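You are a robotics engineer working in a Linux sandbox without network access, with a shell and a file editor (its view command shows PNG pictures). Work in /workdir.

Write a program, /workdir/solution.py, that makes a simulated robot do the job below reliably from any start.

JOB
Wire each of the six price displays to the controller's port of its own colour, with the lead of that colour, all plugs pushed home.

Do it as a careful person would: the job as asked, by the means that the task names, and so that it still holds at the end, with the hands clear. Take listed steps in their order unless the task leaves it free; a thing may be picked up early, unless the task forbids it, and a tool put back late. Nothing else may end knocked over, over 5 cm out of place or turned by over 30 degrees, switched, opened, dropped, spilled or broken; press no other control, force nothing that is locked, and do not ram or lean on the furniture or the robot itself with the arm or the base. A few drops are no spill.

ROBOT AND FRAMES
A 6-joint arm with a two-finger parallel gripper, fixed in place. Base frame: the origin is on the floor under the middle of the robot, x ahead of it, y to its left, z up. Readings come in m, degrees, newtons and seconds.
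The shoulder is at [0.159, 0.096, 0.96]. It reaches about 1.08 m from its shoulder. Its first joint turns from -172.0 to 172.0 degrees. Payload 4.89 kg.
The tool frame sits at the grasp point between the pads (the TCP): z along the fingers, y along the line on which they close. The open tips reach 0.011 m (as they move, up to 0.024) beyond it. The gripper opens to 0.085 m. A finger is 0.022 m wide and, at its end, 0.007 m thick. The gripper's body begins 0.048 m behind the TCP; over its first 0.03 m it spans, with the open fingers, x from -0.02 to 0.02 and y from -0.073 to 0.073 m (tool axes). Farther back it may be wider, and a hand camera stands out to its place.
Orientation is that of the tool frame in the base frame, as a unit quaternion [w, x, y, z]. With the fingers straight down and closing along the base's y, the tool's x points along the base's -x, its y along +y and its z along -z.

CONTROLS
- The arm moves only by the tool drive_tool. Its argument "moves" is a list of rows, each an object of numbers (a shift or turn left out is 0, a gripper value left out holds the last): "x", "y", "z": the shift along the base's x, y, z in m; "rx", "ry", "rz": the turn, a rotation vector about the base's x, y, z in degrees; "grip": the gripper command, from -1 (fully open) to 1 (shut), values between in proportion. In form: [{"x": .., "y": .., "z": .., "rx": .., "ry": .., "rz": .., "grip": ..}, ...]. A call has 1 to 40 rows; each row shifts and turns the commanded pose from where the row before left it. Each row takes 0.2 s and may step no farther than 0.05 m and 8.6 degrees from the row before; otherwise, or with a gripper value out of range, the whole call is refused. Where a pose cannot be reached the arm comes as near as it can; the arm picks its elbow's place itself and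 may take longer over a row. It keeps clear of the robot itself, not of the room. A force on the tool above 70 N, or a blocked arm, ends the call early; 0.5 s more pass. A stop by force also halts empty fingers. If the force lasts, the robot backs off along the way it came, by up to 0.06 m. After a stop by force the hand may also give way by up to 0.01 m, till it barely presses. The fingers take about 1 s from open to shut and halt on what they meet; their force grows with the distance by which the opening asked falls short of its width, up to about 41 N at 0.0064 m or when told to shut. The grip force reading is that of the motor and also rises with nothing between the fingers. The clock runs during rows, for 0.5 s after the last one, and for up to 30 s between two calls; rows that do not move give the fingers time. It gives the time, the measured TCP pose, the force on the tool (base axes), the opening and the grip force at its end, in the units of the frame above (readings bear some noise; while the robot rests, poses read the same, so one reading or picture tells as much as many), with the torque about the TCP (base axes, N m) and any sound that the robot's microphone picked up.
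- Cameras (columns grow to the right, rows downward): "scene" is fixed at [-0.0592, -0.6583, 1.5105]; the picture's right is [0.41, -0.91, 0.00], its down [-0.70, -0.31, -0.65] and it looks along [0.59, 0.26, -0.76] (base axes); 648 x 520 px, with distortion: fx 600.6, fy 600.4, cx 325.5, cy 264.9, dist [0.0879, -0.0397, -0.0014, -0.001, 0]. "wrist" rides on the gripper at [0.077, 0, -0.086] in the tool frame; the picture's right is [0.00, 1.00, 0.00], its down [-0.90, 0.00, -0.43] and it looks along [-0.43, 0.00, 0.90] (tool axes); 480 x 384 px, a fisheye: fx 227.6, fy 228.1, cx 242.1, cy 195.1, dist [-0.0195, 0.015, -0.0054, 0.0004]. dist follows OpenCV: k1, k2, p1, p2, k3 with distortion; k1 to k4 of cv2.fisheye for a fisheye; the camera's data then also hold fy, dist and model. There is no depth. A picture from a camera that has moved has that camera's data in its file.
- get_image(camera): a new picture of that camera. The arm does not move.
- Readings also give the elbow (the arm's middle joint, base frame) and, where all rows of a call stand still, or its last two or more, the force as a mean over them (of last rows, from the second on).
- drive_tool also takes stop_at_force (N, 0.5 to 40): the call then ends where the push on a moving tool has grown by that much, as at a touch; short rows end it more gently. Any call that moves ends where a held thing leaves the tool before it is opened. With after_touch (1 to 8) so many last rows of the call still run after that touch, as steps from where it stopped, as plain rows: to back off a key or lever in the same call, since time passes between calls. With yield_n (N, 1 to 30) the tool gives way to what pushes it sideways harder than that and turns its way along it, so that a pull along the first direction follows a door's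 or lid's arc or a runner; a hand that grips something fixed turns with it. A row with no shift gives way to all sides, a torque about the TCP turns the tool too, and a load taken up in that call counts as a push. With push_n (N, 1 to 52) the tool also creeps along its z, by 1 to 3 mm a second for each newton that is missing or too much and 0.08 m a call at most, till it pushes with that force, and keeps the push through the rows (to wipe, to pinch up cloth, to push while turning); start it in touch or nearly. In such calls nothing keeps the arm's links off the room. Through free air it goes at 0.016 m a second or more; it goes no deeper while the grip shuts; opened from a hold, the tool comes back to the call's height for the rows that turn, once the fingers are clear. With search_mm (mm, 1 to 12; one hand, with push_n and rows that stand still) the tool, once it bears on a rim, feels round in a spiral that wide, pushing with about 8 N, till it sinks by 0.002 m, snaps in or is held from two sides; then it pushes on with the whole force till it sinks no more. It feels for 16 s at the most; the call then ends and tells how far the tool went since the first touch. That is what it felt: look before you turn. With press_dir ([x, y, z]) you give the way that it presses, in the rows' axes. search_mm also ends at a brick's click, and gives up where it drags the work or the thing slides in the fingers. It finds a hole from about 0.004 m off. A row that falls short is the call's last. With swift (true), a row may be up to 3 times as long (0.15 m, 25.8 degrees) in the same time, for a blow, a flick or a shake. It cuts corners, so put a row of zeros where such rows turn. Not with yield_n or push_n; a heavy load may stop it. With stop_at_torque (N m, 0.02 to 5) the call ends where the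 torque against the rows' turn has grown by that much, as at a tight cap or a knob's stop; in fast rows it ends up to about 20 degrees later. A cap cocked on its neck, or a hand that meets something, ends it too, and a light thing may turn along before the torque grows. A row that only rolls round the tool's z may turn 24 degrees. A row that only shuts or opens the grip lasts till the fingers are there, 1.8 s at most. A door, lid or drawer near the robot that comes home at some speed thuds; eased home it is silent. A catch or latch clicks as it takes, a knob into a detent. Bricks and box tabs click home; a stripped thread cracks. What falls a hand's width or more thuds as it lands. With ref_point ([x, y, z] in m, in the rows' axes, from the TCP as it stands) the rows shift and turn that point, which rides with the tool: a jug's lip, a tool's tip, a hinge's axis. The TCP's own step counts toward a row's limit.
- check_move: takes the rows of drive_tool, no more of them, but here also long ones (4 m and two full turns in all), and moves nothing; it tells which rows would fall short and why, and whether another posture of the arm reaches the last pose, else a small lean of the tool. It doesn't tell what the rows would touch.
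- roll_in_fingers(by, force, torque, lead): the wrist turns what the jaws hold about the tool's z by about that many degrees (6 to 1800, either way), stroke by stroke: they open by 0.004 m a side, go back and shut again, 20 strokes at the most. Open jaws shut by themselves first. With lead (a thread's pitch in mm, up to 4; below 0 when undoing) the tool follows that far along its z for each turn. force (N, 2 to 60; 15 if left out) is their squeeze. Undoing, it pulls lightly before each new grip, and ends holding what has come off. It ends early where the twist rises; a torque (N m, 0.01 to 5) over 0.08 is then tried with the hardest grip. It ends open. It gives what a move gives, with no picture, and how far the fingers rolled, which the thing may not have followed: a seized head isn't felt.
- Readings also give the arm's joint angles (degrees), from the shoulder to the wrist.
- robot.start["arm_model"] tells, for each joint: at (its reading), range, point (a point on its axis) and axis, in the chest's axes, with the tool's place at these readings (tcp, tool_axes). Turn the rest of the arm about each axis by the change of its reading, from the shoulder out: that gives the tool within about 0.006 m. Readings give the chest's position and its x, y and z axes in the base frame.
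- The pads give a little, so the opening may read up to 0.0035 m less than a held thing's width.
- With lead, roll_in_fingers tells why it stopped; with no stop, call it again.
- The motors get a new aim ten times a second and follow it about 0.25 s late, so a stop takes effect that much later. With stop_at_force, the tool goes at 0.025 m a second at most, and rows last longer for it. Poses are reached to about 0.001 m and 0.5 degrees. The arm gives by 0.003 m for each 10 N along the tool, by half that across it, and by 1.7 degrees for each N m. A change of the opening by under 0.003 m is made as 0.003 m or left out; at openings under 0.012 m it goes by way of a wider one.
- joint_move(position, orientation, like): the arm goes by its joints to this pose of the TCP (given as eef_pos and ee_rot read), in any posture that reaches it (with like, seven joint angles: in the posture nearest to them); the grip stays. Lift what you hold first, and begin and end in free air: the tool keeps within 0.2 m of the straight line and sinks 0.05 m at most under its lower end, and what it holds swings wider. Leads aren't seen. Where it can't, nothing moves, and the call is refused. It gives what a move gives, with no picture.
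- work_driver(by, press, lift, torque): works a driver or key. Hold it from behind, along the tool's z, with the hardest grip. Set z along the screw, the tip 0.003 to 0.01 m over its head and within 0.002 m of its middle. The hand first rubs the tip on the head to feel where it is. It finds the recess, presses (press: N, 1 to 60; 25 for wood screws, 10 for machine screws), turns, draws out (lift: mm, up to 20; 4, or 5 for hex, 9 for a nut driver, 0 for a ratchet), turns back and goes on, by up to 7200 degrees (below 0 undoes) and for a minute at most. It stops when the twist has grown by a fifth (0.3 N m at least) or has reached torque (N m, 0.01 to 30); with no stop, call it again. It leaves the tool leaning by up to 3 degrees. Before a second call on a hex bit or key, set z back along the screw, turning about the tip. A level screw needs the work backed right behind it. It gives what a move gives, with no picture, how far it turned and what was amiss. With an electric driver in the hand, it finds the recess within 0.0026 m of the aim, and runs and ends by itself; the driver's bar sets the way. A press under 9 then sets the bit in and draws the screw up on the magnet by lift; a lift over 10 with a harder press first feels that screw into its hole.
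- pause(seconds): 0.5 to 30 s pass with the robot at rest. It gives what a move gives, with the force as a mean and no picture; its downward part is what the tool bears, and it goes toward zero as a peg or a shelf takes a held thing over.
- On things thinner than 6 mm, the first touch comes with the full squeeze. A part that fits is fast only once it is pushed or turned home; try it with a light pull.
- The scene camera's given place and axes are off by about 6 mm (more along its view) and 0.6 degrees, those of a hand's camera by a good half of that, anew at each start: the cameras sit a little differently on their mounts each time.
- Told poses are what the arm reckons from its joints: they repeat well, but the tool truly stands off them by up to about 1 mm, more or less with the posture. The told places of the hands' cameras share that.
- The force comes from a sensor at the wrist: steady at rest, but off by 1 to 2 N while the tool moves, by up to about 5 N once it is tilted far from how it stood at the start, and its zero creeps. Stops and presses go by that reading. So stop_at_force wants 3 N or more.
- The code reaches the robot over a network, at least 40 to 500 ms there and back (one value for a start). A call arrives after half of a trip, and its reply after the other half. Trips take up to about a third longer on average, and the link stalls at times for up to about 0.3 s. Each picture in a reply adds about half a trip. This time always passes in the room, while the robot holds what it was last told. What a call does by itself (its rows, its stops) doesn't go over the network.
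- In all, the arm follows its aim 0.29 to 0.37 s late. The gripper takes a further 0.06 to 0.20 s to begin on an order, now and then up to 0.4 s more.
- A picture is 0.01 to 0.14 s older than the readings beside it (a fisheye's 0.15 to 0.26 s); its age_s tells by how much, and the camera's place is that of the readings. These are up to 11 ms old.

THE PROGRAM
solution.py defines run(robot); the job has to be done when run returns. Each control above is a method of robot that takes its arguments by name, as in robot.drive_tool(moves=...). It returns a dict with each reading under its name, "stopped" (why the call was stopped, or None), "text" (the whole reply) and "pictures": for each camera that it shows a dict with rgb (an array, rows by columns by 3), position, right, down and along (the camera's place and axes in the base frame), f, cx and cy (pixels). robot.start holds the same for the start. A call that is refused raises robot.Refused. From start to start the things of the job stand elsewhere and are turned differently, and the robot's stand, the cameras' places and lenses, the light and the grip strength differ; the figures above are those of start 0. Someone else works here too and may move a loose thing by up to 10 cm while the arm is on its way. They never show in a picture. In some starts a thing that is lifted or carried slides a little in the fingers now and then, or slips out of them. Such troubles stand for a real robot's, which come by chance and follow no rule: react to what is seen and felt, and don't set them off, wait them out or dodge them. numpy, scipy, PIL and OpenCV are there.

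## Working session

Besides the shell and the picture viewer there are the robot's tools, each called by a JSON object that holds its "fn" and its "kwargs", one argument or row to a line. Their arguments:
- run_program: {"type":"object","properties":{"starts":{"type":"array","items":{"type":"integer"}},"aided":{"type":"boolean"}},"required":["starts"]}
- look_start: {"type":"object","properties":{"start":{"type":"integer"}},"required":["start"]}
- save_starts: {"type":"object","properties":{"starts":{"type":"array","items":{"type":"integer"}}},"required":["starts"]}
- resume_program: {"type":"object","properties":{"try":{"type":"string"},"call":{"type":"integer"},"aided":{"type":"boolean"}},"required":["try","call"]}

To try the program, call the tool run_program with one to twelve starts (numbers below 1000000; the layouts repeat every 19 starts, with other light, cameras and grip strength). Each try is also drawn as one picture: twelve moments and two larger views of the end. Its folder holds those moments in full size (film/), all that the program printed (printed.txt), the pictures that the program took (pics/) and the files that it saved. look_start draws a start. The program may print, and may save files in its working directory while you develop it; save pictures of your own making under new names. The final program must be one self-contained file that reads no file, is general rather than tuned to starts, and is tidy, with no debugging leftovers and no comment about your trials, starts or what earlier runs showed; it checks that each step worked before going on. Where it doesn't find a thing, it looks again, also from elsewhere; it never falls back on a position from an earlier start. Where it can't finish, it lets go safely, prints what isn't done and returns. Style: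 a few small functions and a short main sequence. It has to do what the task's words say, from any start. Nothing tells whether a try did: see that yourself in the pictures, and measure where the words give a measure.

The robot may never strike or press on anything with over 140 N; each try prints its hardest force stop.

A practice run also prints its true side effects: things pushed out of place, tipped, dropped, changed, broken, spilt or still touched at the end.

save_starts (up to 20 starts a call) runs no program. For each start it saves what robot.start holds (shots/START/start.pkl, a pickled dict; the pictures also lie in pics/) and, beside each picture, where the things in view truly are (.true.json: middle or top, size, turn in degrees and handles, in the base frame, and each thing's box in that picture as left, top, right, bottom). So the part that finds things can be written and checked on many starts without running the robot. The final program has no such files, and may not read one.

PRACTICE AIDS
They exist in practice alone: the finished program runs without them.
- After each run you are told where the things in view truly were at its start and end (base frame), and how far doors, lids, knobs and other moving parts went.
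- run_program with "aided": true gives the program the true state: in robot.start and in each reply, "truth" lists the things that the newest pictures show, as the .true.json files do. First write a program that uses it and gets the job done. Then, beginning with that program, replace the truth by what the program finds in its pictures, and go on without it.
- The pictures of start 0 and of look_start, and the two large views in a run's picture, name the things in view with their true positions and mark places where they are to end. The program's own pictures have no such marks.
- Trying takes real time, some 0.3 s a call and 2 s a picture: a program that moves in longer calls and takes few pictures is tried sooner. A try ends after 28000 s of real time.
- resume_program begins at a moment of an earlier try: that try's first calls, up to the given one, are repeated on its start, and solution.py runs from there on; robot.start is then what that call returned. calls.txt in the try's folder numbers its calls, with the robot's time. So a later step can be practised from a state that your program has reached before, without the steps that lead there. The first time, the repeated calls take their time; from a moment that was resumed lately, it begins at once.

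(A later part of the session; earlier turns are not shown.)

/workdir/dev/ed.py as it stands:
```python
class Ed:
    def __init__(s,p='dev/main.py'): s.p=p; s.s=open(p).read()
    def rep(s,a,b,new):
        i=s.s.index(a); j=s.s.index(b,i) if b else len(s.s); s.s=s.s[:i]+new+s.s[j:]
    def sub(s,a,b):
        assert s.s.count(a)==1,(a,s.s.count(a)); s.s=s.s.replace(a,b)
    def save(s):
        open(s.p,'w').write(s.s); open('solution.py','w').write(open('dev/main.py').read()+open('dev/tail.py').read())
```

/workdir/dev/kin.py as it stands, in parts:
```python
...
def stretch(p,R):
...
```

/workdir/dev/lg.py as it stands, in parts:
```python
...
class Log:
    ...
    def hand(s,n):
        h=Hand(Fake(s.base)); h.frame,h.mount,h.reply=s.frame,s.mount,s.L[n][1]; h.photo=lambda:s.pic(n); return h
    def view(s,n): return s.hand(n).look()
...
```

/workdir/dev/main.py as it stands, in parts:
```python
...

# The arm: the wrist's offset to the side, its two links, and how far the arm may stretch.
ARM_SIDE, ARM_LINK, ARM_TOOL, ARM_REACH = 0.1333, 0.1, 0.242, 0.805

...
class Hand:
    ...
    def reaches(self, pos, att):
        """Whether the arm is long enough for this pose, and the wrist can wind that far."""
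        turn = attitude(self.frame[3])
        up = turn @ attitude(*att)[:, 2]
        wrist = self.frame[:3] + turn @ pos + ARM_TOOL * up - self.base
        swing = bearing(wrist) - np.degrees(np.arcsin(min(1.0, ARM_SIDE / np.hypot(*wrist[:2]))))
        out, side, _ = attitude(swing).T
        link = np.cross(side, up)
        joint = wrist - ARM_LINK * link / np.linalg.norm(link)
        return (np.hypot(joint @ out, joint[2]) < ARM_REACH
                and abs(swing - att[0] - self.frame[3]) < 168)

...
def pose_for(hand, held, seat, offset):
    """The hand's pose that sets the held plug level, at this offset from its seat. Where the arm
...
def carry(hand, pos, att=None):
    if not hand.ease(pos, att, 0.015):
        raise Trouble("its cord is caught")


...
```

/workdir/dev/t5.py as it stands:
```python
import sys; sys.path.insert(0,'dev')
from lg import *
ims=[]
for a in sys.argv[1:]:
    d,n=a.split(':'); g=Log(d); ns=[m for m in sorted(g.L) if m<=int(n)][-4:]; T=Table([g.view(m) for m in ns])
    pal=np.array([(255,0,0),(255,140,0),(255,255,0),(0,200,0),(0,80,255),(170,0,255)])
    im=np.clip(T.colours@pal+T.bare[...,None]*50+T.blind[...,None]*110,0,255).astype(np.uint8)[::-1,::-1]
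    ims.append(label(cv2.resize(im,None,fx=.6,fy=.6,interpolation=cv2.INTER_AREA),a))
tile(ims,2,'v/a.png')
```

View /workdir/v/a.png

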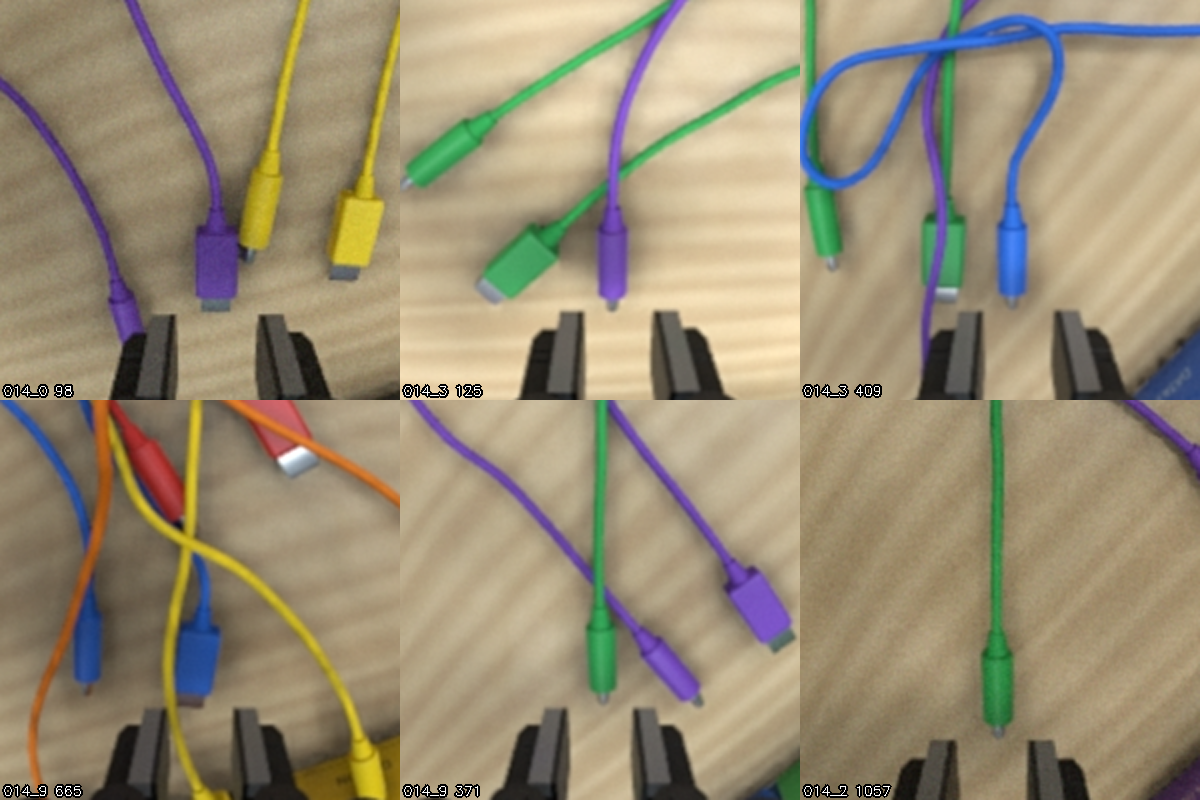

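```bash
cd /workdir && sed -i 's/s.frame,s.mount,s.L\[n\]\[1\]; h.photo/s.frame,s.mount,dict(s.L[n][1],force=np.zeros(3)); h.photo/' dev/lg.py && python3 - <<'E'
import sys; sys.path.insert(0,'dev')
from ed import Ed
e=Ed()
e.sub('''        return (np.hypot(joint @ out, joint[2]) < ARM_REACH
''','''        return (ARM_NEAR < joint @ out and np.hypot(joint @ out, joint[2]) < ARM_REACH
''')
e.sub('''# The arm: the wrist's offset to the side, its two links, and how far the arm may stretch.
ARM_SIDE, ARM_LINK, ARM_TOOL, ARM_REACH = 0.1333, 0.1, 0.242, 0.805''','''# The arm: the wrist's offset to the side, its two links, and how far it may fold and stretch.
ARM_SIDE, ARM_LINK, ARM_TOOL, ARM_NEAR, ARM_REACH = 0.1333, 0.1, 0.242, 0.08, 0.805''')
e.save()
from lg import *
g=Log('014_2'); h=g.hand(sorted(g.L)[-1])
for att in ((0,5,0),(0,30,0),(0,-10,0),(90,5,0),(-90,5,0)):
    print(att); 
    for x in (-.105,-.2,-.26,-.32): print('  ',x,''.join('#' if h.reaches(np.array([x,y,0.05]),att) else '.' for y in np.arange(.36,-.4,-.04)))
E
python3 dev/t5.py 014_0:914 014_2:1168 014_3:1385 014_9:662
```

```text
(0, 5, 0)
   -0.105 ...################
   -0.2 ..#################
   -0.26 .##################
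   -0.32 .##################
(0, 30, 0)
   -0.105 ..#################
   -0.2 .##################
   -0.26 .##################
   -0.32 .#################.
(0, -10, 0)
   -0.105 ...################
   -0.2 ..#################
   -0.26 ..#################
   -0.32 .##################
(90, 5, 0)
   -0.105 ..#################
   -0.2 .##################
   -0.26 .##################
   -0.32 .##################
(-90, 5, 0)
   -0.105 ...################
   -0.2 ..#################
   -0.26 ..#################
   -0.32 ..#################
```

View /workdir/v/a.png

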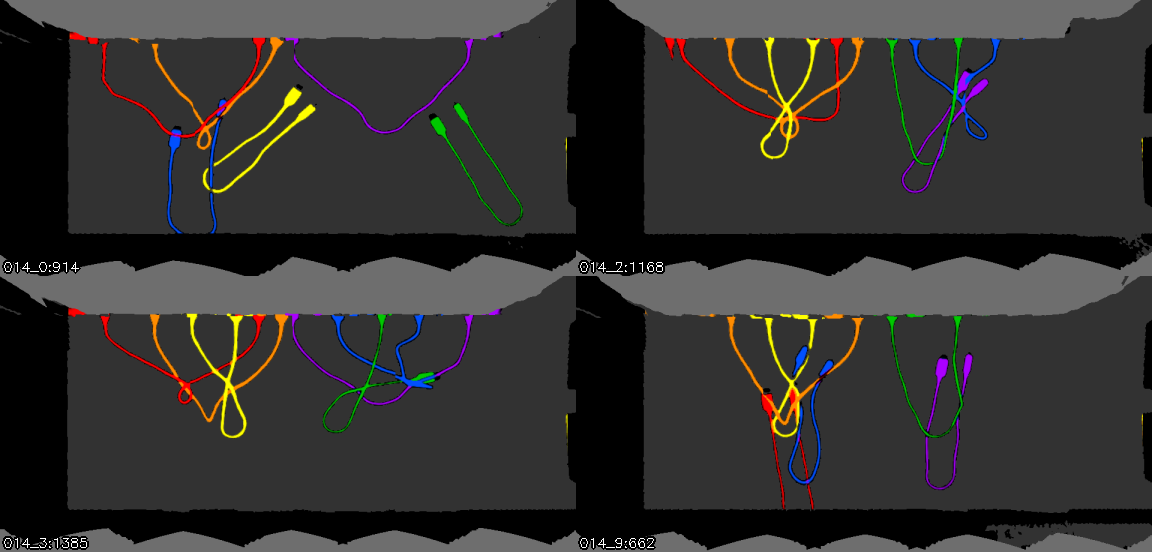

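```bash
cd /workdir && python3 - <<'E'
import sys; sys.path.insert(0,'dev')
from ed import Ed
e=Ed()
e.sub('''        carry(hand, seat.pos + (-0.1, 0, 0.045), (0, 30, 0))
''','''        pos, att = pose_for(hand, held, seat, (-0.1, 0, 0.025))
        carry(hand, pos, (0, 30, att[2]))
''')
e.save()
E
python3 -c "import solution"
```

```text
(no output)
```

{"fn": "run_program", "kwargs": {
  "starts": [1,7,8,10,11,12]
}}

```text
start 1: the program ran to its end; ended at 2840 s after 1917 calls; force stops 0; side effects: none; picture: runs/016_start1/film.png
truly, at the start (base frame, m): red lead middle [0.639, -0.415, 0.743]; red flat plug middle [0.682, -0.529, 0.745], turned -169.0 degrees; red round plug middle [0.638, -0.537, 0.746], turned -169.0 degrees; orange lead middle [0.619, -0.301, 0.74]; orange flat plug middle [0.631, -0.421, 0.745], turned 176.0 degrees; orange round plug middle [0.587, -0.418, 0.746], turned 175.0 degrees; yellow lead middle [0.401, -0.379, 0.742]; yellow flat plug middle [0.468, -0.479, 0.745], turned -156.0 degrees; yellow round plug middle [0.428, -0.497, 0.746], turned -156.0 degrees; green lead middle [0.2, -0.354, 0.742]; green flat plug middle [0.232, -0.471, 0.745], turned -175.0 degrees; green round plug middle [0.189, -0.475, 0.746], turned -175.0 degrees; blue lead middle [0.5, -0.43, 0.742]; blue flat plug middle [0.539, -0.544, 0.745], turned -172.0 degrees; blue round plug middle [0.495, -0.551, 0.746], turned -172.0 degrees; purple lead middle [0.322, -0.43, 0.742]
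truly, at the end (base frame, m): red lead middle [0.639, -0.415, 0.743]; red flat plug middle [0.682, -0.529, 0.745], turned -169.0 degrees; red round plug middle [0.638, -0.537, 0.746], turned -169.0 degrees; orange lead middle [0.619, -0.301, 0.74]; orange flat plug middle [0.631, -0.421, 0.745], turned 176.0 degrees; orange round plug middle [0.587, -0.418, 0.746], turned 175.0 degrees; yellow lead middle [0.474, -0.367, 0.742]; yellow flat plug middle [0.475, -0.482, 0.745], turned 168.0 degrees; yellow round plug middle [0.456, -0.488, 0.746], turned 171.0 degrees; green lead middle [0.208, -0.355, 0.742]; green flat plug middle [0.238, -0.47, 0.745], turned -173.0 degrees; green round plug middle [0.222, -0.473, 0.746], turned -166.0 degrees; blue lead middle [0.516, -0.429, 0.742]; blue flat plug middle [0.539, -0.544, 0.745], turned -172.0 degrees; blue round plug middle [0.495, -0.55, 0.746], turned -177.0 degrees; purple lead middle [0.338, -0.466, 0.752]
purple flat plug: its cord is caught
purple round plug: it sits badly in the fingers
purple round plug: its cord is caught
purple round plug: it sits badly in the fingers
purple round plug: it sits badly in the fingers
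purple round plug: it sits badly in the fingers
purple round plug: it sits badly in the fingers
purple round plug: it sits badly in the fingers
purple round plug: it sits badly in the fingers
purple round plug: it sits badly in the fingers
purple round plug: it sits badly in the fingers
purple round plug: it sits badly in the fingers
purple round plug: it sits badly in the fingers
purple round plug: it sits badly in the fingers
purple round plug: it sits badly in the fingers
purple round plug: it sits badly in the fingers
purple round plug: it sits badly in the fingers
purple round plug: it sits badly in the fingers
purple round plug: it sits badly in the fingers
purple round plug: it sits badly in the fingers
purple round plug: it sits badly in the fingers
purple round plug: it sits badly in the fingers
purple round plug: it sits badly in the fingers
purple round plug: it sits badly in the fingers
purple round plug: it sits badly in the fingers
purple round plug: it sits badly in the fingers
purple round plug: it sits badly in the fingers
purple round plug: it sits badly in the fingers
purple round plug: it sits badly in the fingers
purple round plug: the fingers missed its cord
purple round plug: it sits badly in the fingers
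purple round plug: it sits badly in the fingers
purple round plug: it sits badly in the fingers
purple round plug: it sits badly in the fingers
purple round plug: it sits badly in the fingers
purple round plug: the fingers missed its cord
purple round plug: it sits badly in the fingers
purple round plug: it sits badly in the fingers
purple round plug: it sits badly in the fingers
Not plugged in: red flat plug, red round plug, orange flat plug, orange round plug, yellow flat plug, yellow round plug, green flat plug, green round plug, blue flat plug, blue round plug, purple round plug

start 7: the program ran to its end; ended at 3827 s after 2434 calls; force stops 0; side effects: none; picture: runs/016_start7/film.png
truly, at the start (base frame, m): red lead middle [0.59, -0.45, 0.742]; red flat plug middle [0.668, -0.543, 0.745], turned -150.0 degrees; red round plug middle [0.63, -0.565, 0.746], turned -150.0 degrees; orange lead middle [0.77, -0.505, 0.742]; orange flat plug middle [0.789, -0.625, 0.745], turned 179.0 degrees; orange round plug middle [0.745, -0.624, 0.746], turned 179.0 degrees; yellow lead middle [0.457, -0.48, 0.743]; yellow flat plug middle [0.409, -0.591, 0.745], turned 145.0 degrees; yellow round plug middle [0.372, -0.566, 0.746], turned 148.0 degrees; green lead middle [0.192, -0.401, 0.742]; green flat plug middle [0.247, -0.509, 0.746], turned -164.0 degrees; green round plug middle [0.205, -0.522, 0.746], turned -163.0 degrees; blue lead middle [0.459, -0.446, 0.744]; blue flat plug middle [0.509, -0.555, 0.745], turned -171.0 degrees; blue round plug middle [0.463, -0.569, 0.746], turned -167.0 degrees; purple lead middle [0.295, -0.48, 0.742]
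truly, at the end (base frame, m): red lead middle [0.575, -0.52, 0.75]; red flat plug middle [0.516, -0.656, 0.776], turned 180.0 degrees; red round plug middle [0.715, -0.544, 0.746], turned -144.0 degrees; orange lead middle [0.77, -0.505, 0.742]; orange flat plug middle [0.789, -0.625, 0.745], turned 179.0 degrees; orange round plug middle [0.745, -0.624, 0.746], turned 179.0 degrees; yellow lead middle [0.457, -0.479, 0.743]; yellow flat plug middle [0.409, -0.591, 0.745], turned 146.0 degrees; yellow round plug middle [0.372, -0.566, 0.746], turned 148.0 degrees; green lead middle [0.192, -0.401, 0.742]; green flat plug middle [0.247, -0.509, 0.746], turned -164.0 degrees; green round plug middle [0.205, -0.522, 0.746], turned -163.0 degrees; blue lead middle [0.463, -0.436, 0.744]; blue flat plug middle [0.502, -0.549, 0.745], turned -163.0 degrees; blue round plug middle [0.467, -0.556, 0.746], turned -173.0 degrees; purple lead middle [0.295, -0.48, 0.742]
blue round plug: its cord is caught
red flat plug: its cord is caught
red flat plug: its cord is caught
blue round plug: its cord is caught
red round plug: its cord is caught
red round plug: it sits badly in the fingers
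red round plug: it sits badly in the fingers
red round plug: it sits badly in the fingers
red round plug: its cord is caught
red round plug: it sits badly in the fingers
red round plug: it sits badly in the fingers
red round plug: it sits badly in the fingers
red round plug: it sits badly in the fingers
red round plug: it sits badly in the fingers
red round plug: it sits badly in the fingers
red round plug: it sits badly in the fingers
red round plug: it sits badly in the fingers
red round plug: it sits badly in the fingers
red round plug: it sits badly in the fingers
red round plug: it sits badly in the fingers
red round plug: it sits badly in the fingers
red round plug: it sits badly in the fingers
red round plug: it sits badly in the fingers
red round plug: it sits badly in the fingers
red round plug: it sits badly in the fingers
red round plug: it sits badly in the fingers
red round plug: it sits badly in the fingers
red round plug: it sits badly in the fingers
red round plug: it sits badly in the fingers
red round plug: it sits badly in the fingers
red round plug: it sits badly in the fingers
red round plug: it sits badly in the fingers
red round plug: it sits badly in the fingers
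red round plug: it sits badly in the fingers
red round plug: it sits badly in the fingers
red round plug: it sits badly in the fingers
Not plugged in: red round plug, orange flat plug, orange round plug, yellow flat plug, yellow round plug, green flat plug, green round plug, blue flat plug, blue round plug, purple flat plug, purple round plug

start 8: the program ran to its end; ended at 3214 s after 2372 calls; force stops 0; side effects: none; picture: runs/016_start8/film.png
truly, at the start (base frame, m): red lead middle [0.69, -0.341, 0.743]; red flat plug middle [0.652, -0.452, 0.745], turned 156.0 degrees; red round plug middle [0.614, -0.44, 0.746], turned 150.0 degrees; orange lead middle [0.733, -0.343, 0.743]; orange flat plug middle [0.746, -0.463, 0.745], turned 176.0 degrees; orange round plug middle [0.702, -0.461, 0.746], turned 174.0 degrees; yellow lead middle [0.416, -0.315, 0.744]; yellow flat plug middle [0.475, -0.419, 0.746], turned -165.0 degrees; yellow round plug middle [0.421, -0.442, 0.746], turned -169.0 degrees; green lead middle [0.136, -0.389, 0.742]; green flat plug middle [0.156, -0.508, 0.745], turned 179.0 degrees; green round plug middle [0.112, -0.508, 0.746], turned 179.0 degrees; blue lead middle [0.481, -0.389, 0.742]; blue flat plug middle [0.502, -0.523, 0.745], turned -176.0 degrees; blue round plug middle [0.442, -0.487, 0.746], turned -174.0 degrees; purple lead middle [0.375, -0.341, 0.744]
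truly, at the end (base frame, m): red lead middle [0.69, -0.341, 0.743]; red flat plug middle [0.652, -0.452, 0.745], turned 156.0 degrees; red round plug middle [0.614, -0.44, 0.746], turned 150.0 degrees; orange lead middle [0.733, -0.343, 0.743]; orange flat plug middle [0.746, -0.463, 0.745], turned 176.0 degrees; orange round plug middle [0.702, -0.461, 0.746], turned 174.0 degrees; yellow lead middle [0.362, -0.394, 0.744]; yellow flat plug middle [0.467, -0.455, 0.746], turned -117.0 degrees; yellow round plug middle [0.426, -0.492, 0.746], turned -157.0 degrees; green lead middle [0.136, -0.389, 0.742]; green flat plug middle [0.156, -0.508, 0.745], turned 179.0 degrees; green round plug middle [0.112, -0.508, 0.746], turned 179.0 degrees; blue lead middle [0.488, -0.398, 0.742]; blue flat plug middle [0.502, -0.523, 0.745], turned -176.0 degrees; blue round plug middle [0.443, -0.508, 0.746], turned 175.0 degrees; purple lead middle [0.342, -0.414, 0.749]
purple flat plug: its cord is caught
purple round plug: its cord is caught
purple round plug: it sits badly in the fingers
purple round plug: it sits badly in the fingers
purple round plug: its cord is caught
purple round plug: it sits badly in the fingers
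purple round plug: it sits badly in the fingers
purple round plug: it sits badly in the fingers
purple round plug: it sits badly in the fingers
purple round plug: it sits badly in the fingers
purple round plug: it sits badly in the fingers
purple round plug: it sits badly in the fingers
purple round plug: it sits badly in the fingers
purple round plug: it sits badly in the fingers
purple round plug: it sits badly in the fingers
purple round plug: it sits badly in the fingers
purple round plug: it sits badly in the fingers
purple round plug: it sits badly in the fingers
purple round plug: it sits badly in the fingers
purple round plug: it sits badly in the fingers
purple round plug: it sits badly in the fingers
purple round plug: it sits badly in the fingers
purple round plug: it sits badly in the fingers
purple round plug: it sits badly in the fingers
purple round plug: it sits badly in the fingers
purple round plug: it sits badly in the fingers
purple round plug: it sits badly in the fingers
purple round plug: it sits badly in the fingers
purple round plug: it sits badly in the fingers
purple round plug: it sits badly in the fingers
purple round plug: it sits badly in the fingers
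purple round plug: it sits badly in the fingers
purple round plug: it sits badly in the fingers
Not plugged in: red flat plug, red round plug, orange flat plug, orange round plug, yellow flat plug, yellow round plug, green flat plug, green round plug, blue flat plug, blue round plug, purple round plug

start 10: the program ran to its end; ended at 2990 s after 1885 calls; force stops 0; side effects: none; picture: runs/016_start10/film.png
truly, at the start (base frame, m): red lead middle [0.288, 0.71, 0.744]; red flat plug middle [0.412, 0.705, 0.745], turned -99.0 degrees; red round plug middle [0.399, 0.666, 0.746], turned -102.0 degrees; orange lead middle [0.201, 0.733, 0.74]; orange flat plug middle [0.315, 0.769, 0.745], turned -82.0 degrees; orange round plug middle [0.319, 0.74, 0.746], turned -76.0 degrees; yellow lead middle [0.326, 0.44, 0.742]; yellow flat plug middle [0.433, 0.495, 0.745], turned -73.0 degrees; yellow round plug middle [0.446, 0.453, 0.746], turned -73.0 degrees; green lead middle [0.301, 0.213, 0.742]; green flat plug middle [0.412, 0.26, 0.745], turned -78.0 degrees; green round plug middle [0.422, 0.217, 0.746], turned -78.0 degrees; blue lead middle [0.357, 0.655, 0.742]; blue flat plug middle [0.468, 0.606, 0.745], turned -125.0 degrees; blue round plug middle [0.442, 0.57, 0.746], turned -123.0 degrees; purple lead middle [0.313, 0.305, 0.742]
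truly, at the end (base frame, m): red lead middle [0.348, 0.677, 0.756]; red flat plug middle [0.505, 0.568, 0.775], turned -96.0 degrees; red round plug middle [0.345, 0.799, 0.746], turned 103.0 degrees; orange lead middle [0.28, 0.563, 0.742]; orange flat plug middle [0.27, 0.699, 0.745], turned -10.0 degrees; orange round plug middle [0.371, 0.648, 0.746], turned -29.0 degrees; yellow lead middle [0.326, 0.439, 0.742]; yellow flat plug middle [0.433, 0.495, 0.745], turned -72.0 degrees; yellow round plug middle [0.446, 0.453, 0.746], turned -73.0 degrees; green lead middle [0.301, 0.213, 0.742]; green flat plug middle [0.412, 0.26, 0.745], turned -78.0 degrees; green round plug middle [0.422, 0.217, 0.746], turned -78.0 degrees; blue lead middle [0.365, 0.659, 0.742]; blue flat plug middle [0.47, 0.605, 0.745], turned -130.0 degrees; blue round plug middle [0.448, 0.567, 0.746], turned -126.0 degrees; purple lead middle [0.313, 0.305, 0.742]
red round plug: its cord is caught
red round plug: from close by it doesn't lie free
red round plug: from close by it doesn't lie free
red round plug: it sits badly in the fingers
red round plug: it sits badly in the fingers
red round plug: it sits badly in the fingers
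red round plug: it sits badly in the fingers
red round plug: it sits badly in the fingers
red round plug: it sits badly in the fingers
red round plug: it sits badly in the fingers
red round plug: it sits badly in the fingers
red round plug: it sits badly in the fingers
red round plug: it sits badly in the fingers
red round plug: it sits badly in the fingers
red round plug: it sits badly in the fingers
red round plug: it sits badly in the fingers
red round plug: it sits badly in the fingers
red round plug: it sits badly in the fingers
red round plug: it sits badly in the fingers
red round plug: it sits badly in the fingers
red round plug: it sits badly in the fingers
red round plug: it sits badly in the fingers
red round plug: it sits badly in the fingers
red round plug: it sits badly in the fingers
red round plug: it sits badly in the fingers
red round plug: it sits badly in the fingers
red round plug: it sits badly in the fingers
red round plug: it sits badly in the fingers
red round plug: it sits badly in the fingers
red round plug: it sits badly in the fingers
red round plug: it sits badly in the fingers
Not plugged in: red round plug, orange flat plug, orange round plug, yellow flat plug, yellow round plug, green flat plug, green round plug, blue flat plug, blue round plug, purple flat plug, purple round plug

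start 11: the program ran to its end; ended at 3598 s after 1964 calls; force stops 0; side effects: none; picture: runs/016_start11/film.png
truly, at the start (base frame, m): red lead middle [0.339, -0.389, 0.742]; red flat plug middle [0.393, -0.498, 0.745], turned -164.0 degrees; red round plug middle [0.35, -0.51, 0.746], turned -164.0 degrees; orange lead middle [0.474, -0.357, 0.742]; orange flat plug middle [0.558, -0.445, 0.745], turned -146.0 degrees; orange round plug middle [0.521, -0.469, 0.746], turned -146.0 degrees; yellow lead middle [0.17, -0.65, 0.742]; yellow flat plug middle [0.288, -0.672, 0.745], turned -110.0 degrees; yellow round plug middle [0.273, -0.714, 0.746], turned -112.0 degrees; green lead middle [0.034, -0.728, 0.742]; green flat plug middle [0.125, -0.808, 0.745], turned -142.0 degrees; green round plug middle [0.091, -0.835, 0.746], turned -142.0 degrees; blue lead middle [0.245, -0.555, 0.742]; blue flat plug middle [0.36, -0.594, 0.745], turned -120.0 degrees; blue round plug middle [0.338, -0.633, 0.746], turned -120.0 degrees; purple lead middle [0.116, -0.663, 0.744]
truly, at the end (base frame, m): red lead middle [0.339, -0.389, 0.742]; red flat plug middle [0.393, -0.498, 0.745], turned -164.0 degrees; red round plug middle [0.35, -0.51, 0.746], turned -164.0 degrees; orange lead middle [0.474, -0.357, 0.742]; orange flat plug middle [0.558, -0.445, 0.745], turned -146.0 degrees; orange round plug middle [0.521, -0.469, 0.746], turned -146.0 degrees; yellow lead middle [0.218, -0.719, 0.742]; yellow flat plug middle [0.341, -0.711, 0.745], turned -97.0 degrees; yellow round plug middle [0.331, -0.736, 0.746], turned -85.0 degrees; green lead middle [0.037, -0.725, 0.742]; green flat plug middle [0.126, -0.807, 0.745], turned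 -147.0 degrees; green round plug middle [0.099, -0.828, 0.746], turned -141.0 degrees; blue lead middle [0.261, -0.534, 0.742]; blue flat plug middle [0.36, -0.594, 0.745], turned -122.0 degrees; blue round plug middle [0.339, -0.632, 0.746], turned -139.0 degrees; purple lead middle [0.186, -0.692, 0.751]
purple round plug: it sits badly in the fingers
purple round plug: it sits badly in the fingers
purple round plug: it sits badly in the fingers
purple round plug: it sits badly in the fingers
purple round plug: it sits badly in the fingers
purple round plug: it sits badly in the fingers
purple round plug: it sits badly in the fingers
purple round plug: it sits badly in the fingers
purple round plug: it sits badly in the fingers
purple round plug: it sits badly in the fingers
purple round plug: it sits badly in the fingers
purple round plug: it sits badly in the fingers
purple round plug: it sits badly in the fingers
purple round plug: it sits badly in the fingers
purple round plug: it sits badly in the fingers
purple round plug: it sits badly in the fingers
purple round plug: the fingers missed its cord
purple round plug: it sits badly in the fingers
purple round plug: the fingers missed its cord
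purple round plug: it sits badly in the fingers
purple round plug: it sits badly in the fingers
purple round plug: it sits badly in the fingers
purple round plug: it sits badly in the fingers
purple round plug: it sits badly in the fingers
purple round plug: it sits badly in the fingers
purple round plug: it sits badly in the fingers
purple round plug: it sits badly in the fingers
purple round plug: it sits badly in the fingers
purple round plug: it sits badly in the fingers
purple round plug: it sits badly in the fingers
purple round plug: it sits badly in the fingers
purple round plug: it sits badly in the fingers
purple round plug: it sits badly in the fingers
purple round plug: it sits badly in the fingers
purple round plug: it sits badly in the fingers
purple round plug: the fingers missed its cord
purple round plug: it sits badly in the fingers
purple round plug: the fingers missed its cord
purple round plug: it sits badly in the fingers
purple round plug: the fingers missed its cord
purple round plug: it sits badly in the fingers
purple round plug: it sits badly in the fingers
Not plugged in: red flat plug, red round plug, orange flat plug, orange round plug, yellow flat plug, yellow round plug, green flat plug, green round plug, blue flat plug, blue round plug, purple round plug

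start 12: the program ran to its end; ended at 3381 s after 1857 calls; force stops 0; side effects: none; picture: runs/016_start12/film.png
truly, at the start (base frame, m): red lead middle [0.57, -0.5, 0.742]; red flat plug middle [0.603, -0.617, 0.745], turned -175.0 degrees; red round plug middle [0.559, -0.621, 0.746], turned -175.0 degrees; orange lead middle [0.716, -0.461, 0.742]; orange flat plug middle [0.719, -0.582, 0.745], turned 171.0 degrees; orange round plug middle [0.675, -0.575, 0.746], turned 171.0 degrees; yellow lead middle [0.296, -0.443, 0.742]; yellow flat plug middle [0.356, -0.548, 0.745], turned -160.0 degrees; yellow round plug middle [0.315, -0.563, 0.746], turned -160.0 degrees; green lead middle [0.198, -0.4, 0.744]; green flat plug middle [0.178, -0.52, 0.746], turned 155.0 degrees; green round plug middle [0.136, -0.504, 0.746], turned 167.0 degrees; blue lead middle [0.399, -0.474, 0.742]; blue flat plug middle [0.477, -0.567, 0.745], turned -150.0 degrees; blue round plug middle [0.439, -0.589, 0.746], turned -150.0 degrees; purple lead middle [0.222, -0.426, 0.743]
truly, at the end (base frame, m): red lead middle [0.57, -0.5, 0.742]; red flat plug middle [0.603, -0.617, 0.745], turned -175.0 degrees; red round plug middle [0.559, -0.621, 0.746], turned -175.0 degrees; orange lead middle [0.716, -0.461, 0.742]; orange flat plug middle [0.719, -0.582, 0.745], turned 171.0 degrees; orange round plug middle [0.675, -0.575, 0.746], turned 171.0 degrees; yellow lead middle [0.298, -0.443, 0.742]; yellow flat plug middle [0.356, -0.549, 0.745], turned -163.0 degrees; yellow round plug middle [0.315, -0.563, 0.746], turned -160.0 degrees; green lead middle [0.189, -0.397, 0.744]; green flat plug middle [0.156, -0.511, 0.746], turned 160.0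 degrees; green round plug middle [0.136, -0.504, 0.746], turned 165.0 degrees; blue lead middle [0.288, -0.482, 0.752]; blue flat plug middle [0.33, -0.656, 0.776], turned -180.0 degrees; blue round plug middle [0.188, -0.502, 0.746], turned 168.0 degrees; purple lead middle [0.221, -0.415, 0.743]
blue round plug: it sits badly in the fingers
blue round plug: it sits badly in the fingers
blue round plug: it sits badly in the fingers
blue round plug: it sits badly in the fingers
blue round plug: its cord is caught
blue round plug: it sits badly in the fingers
blue round plug: it sits badly in the fingers
blue round plug: it sits badly in the fingers
blue round plug: it sits badly in the fingers
blue round plug: it sits badly in the fingers
blue round plug: it sits badly in the fingers
blue round plug: it sits badly in the fingers
blue round plug: it sits badly in the fingers
blue round plug: it sits badly in the fingers
blue round plug: it sits badly in the fingers
blue round plug: it sits badly in the fingers
blue round plug: it sits badly in the fingers
blue round plug: it sits badly in the fingers
blue round plug: it sits badly in the fingers
blue round plug: it sits badly in the fingers
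blue round plug: it sits badly in the fingers
blue round plug: the fingers came down on something
blue round plug: it sits badly in the fingers
blue round plug: the fingers missed its cord
blue round plug: it sits badly in the fingers
blue round plug: it sits badly in the fingers
blue round plug: the fingers missed its cord
blue round plug: it sits badly in the fingers
blue round plug: it sits badly in the fingers
blue round plug: it sits badly in the fingers
blue round plug: it sits badly in the fingers
blue round plug: it sits badly in the fingers
blue round plug: it sits badly in the fingers
blue round plug: it sits badly in the fingers
Not plugged in: red flat plug, red round plug, orange flat plug, orange round plug, yellow flat plug, yellow round plug, green flat plug, green round plug, blue round plug, purple flat plug, purple round plug
```

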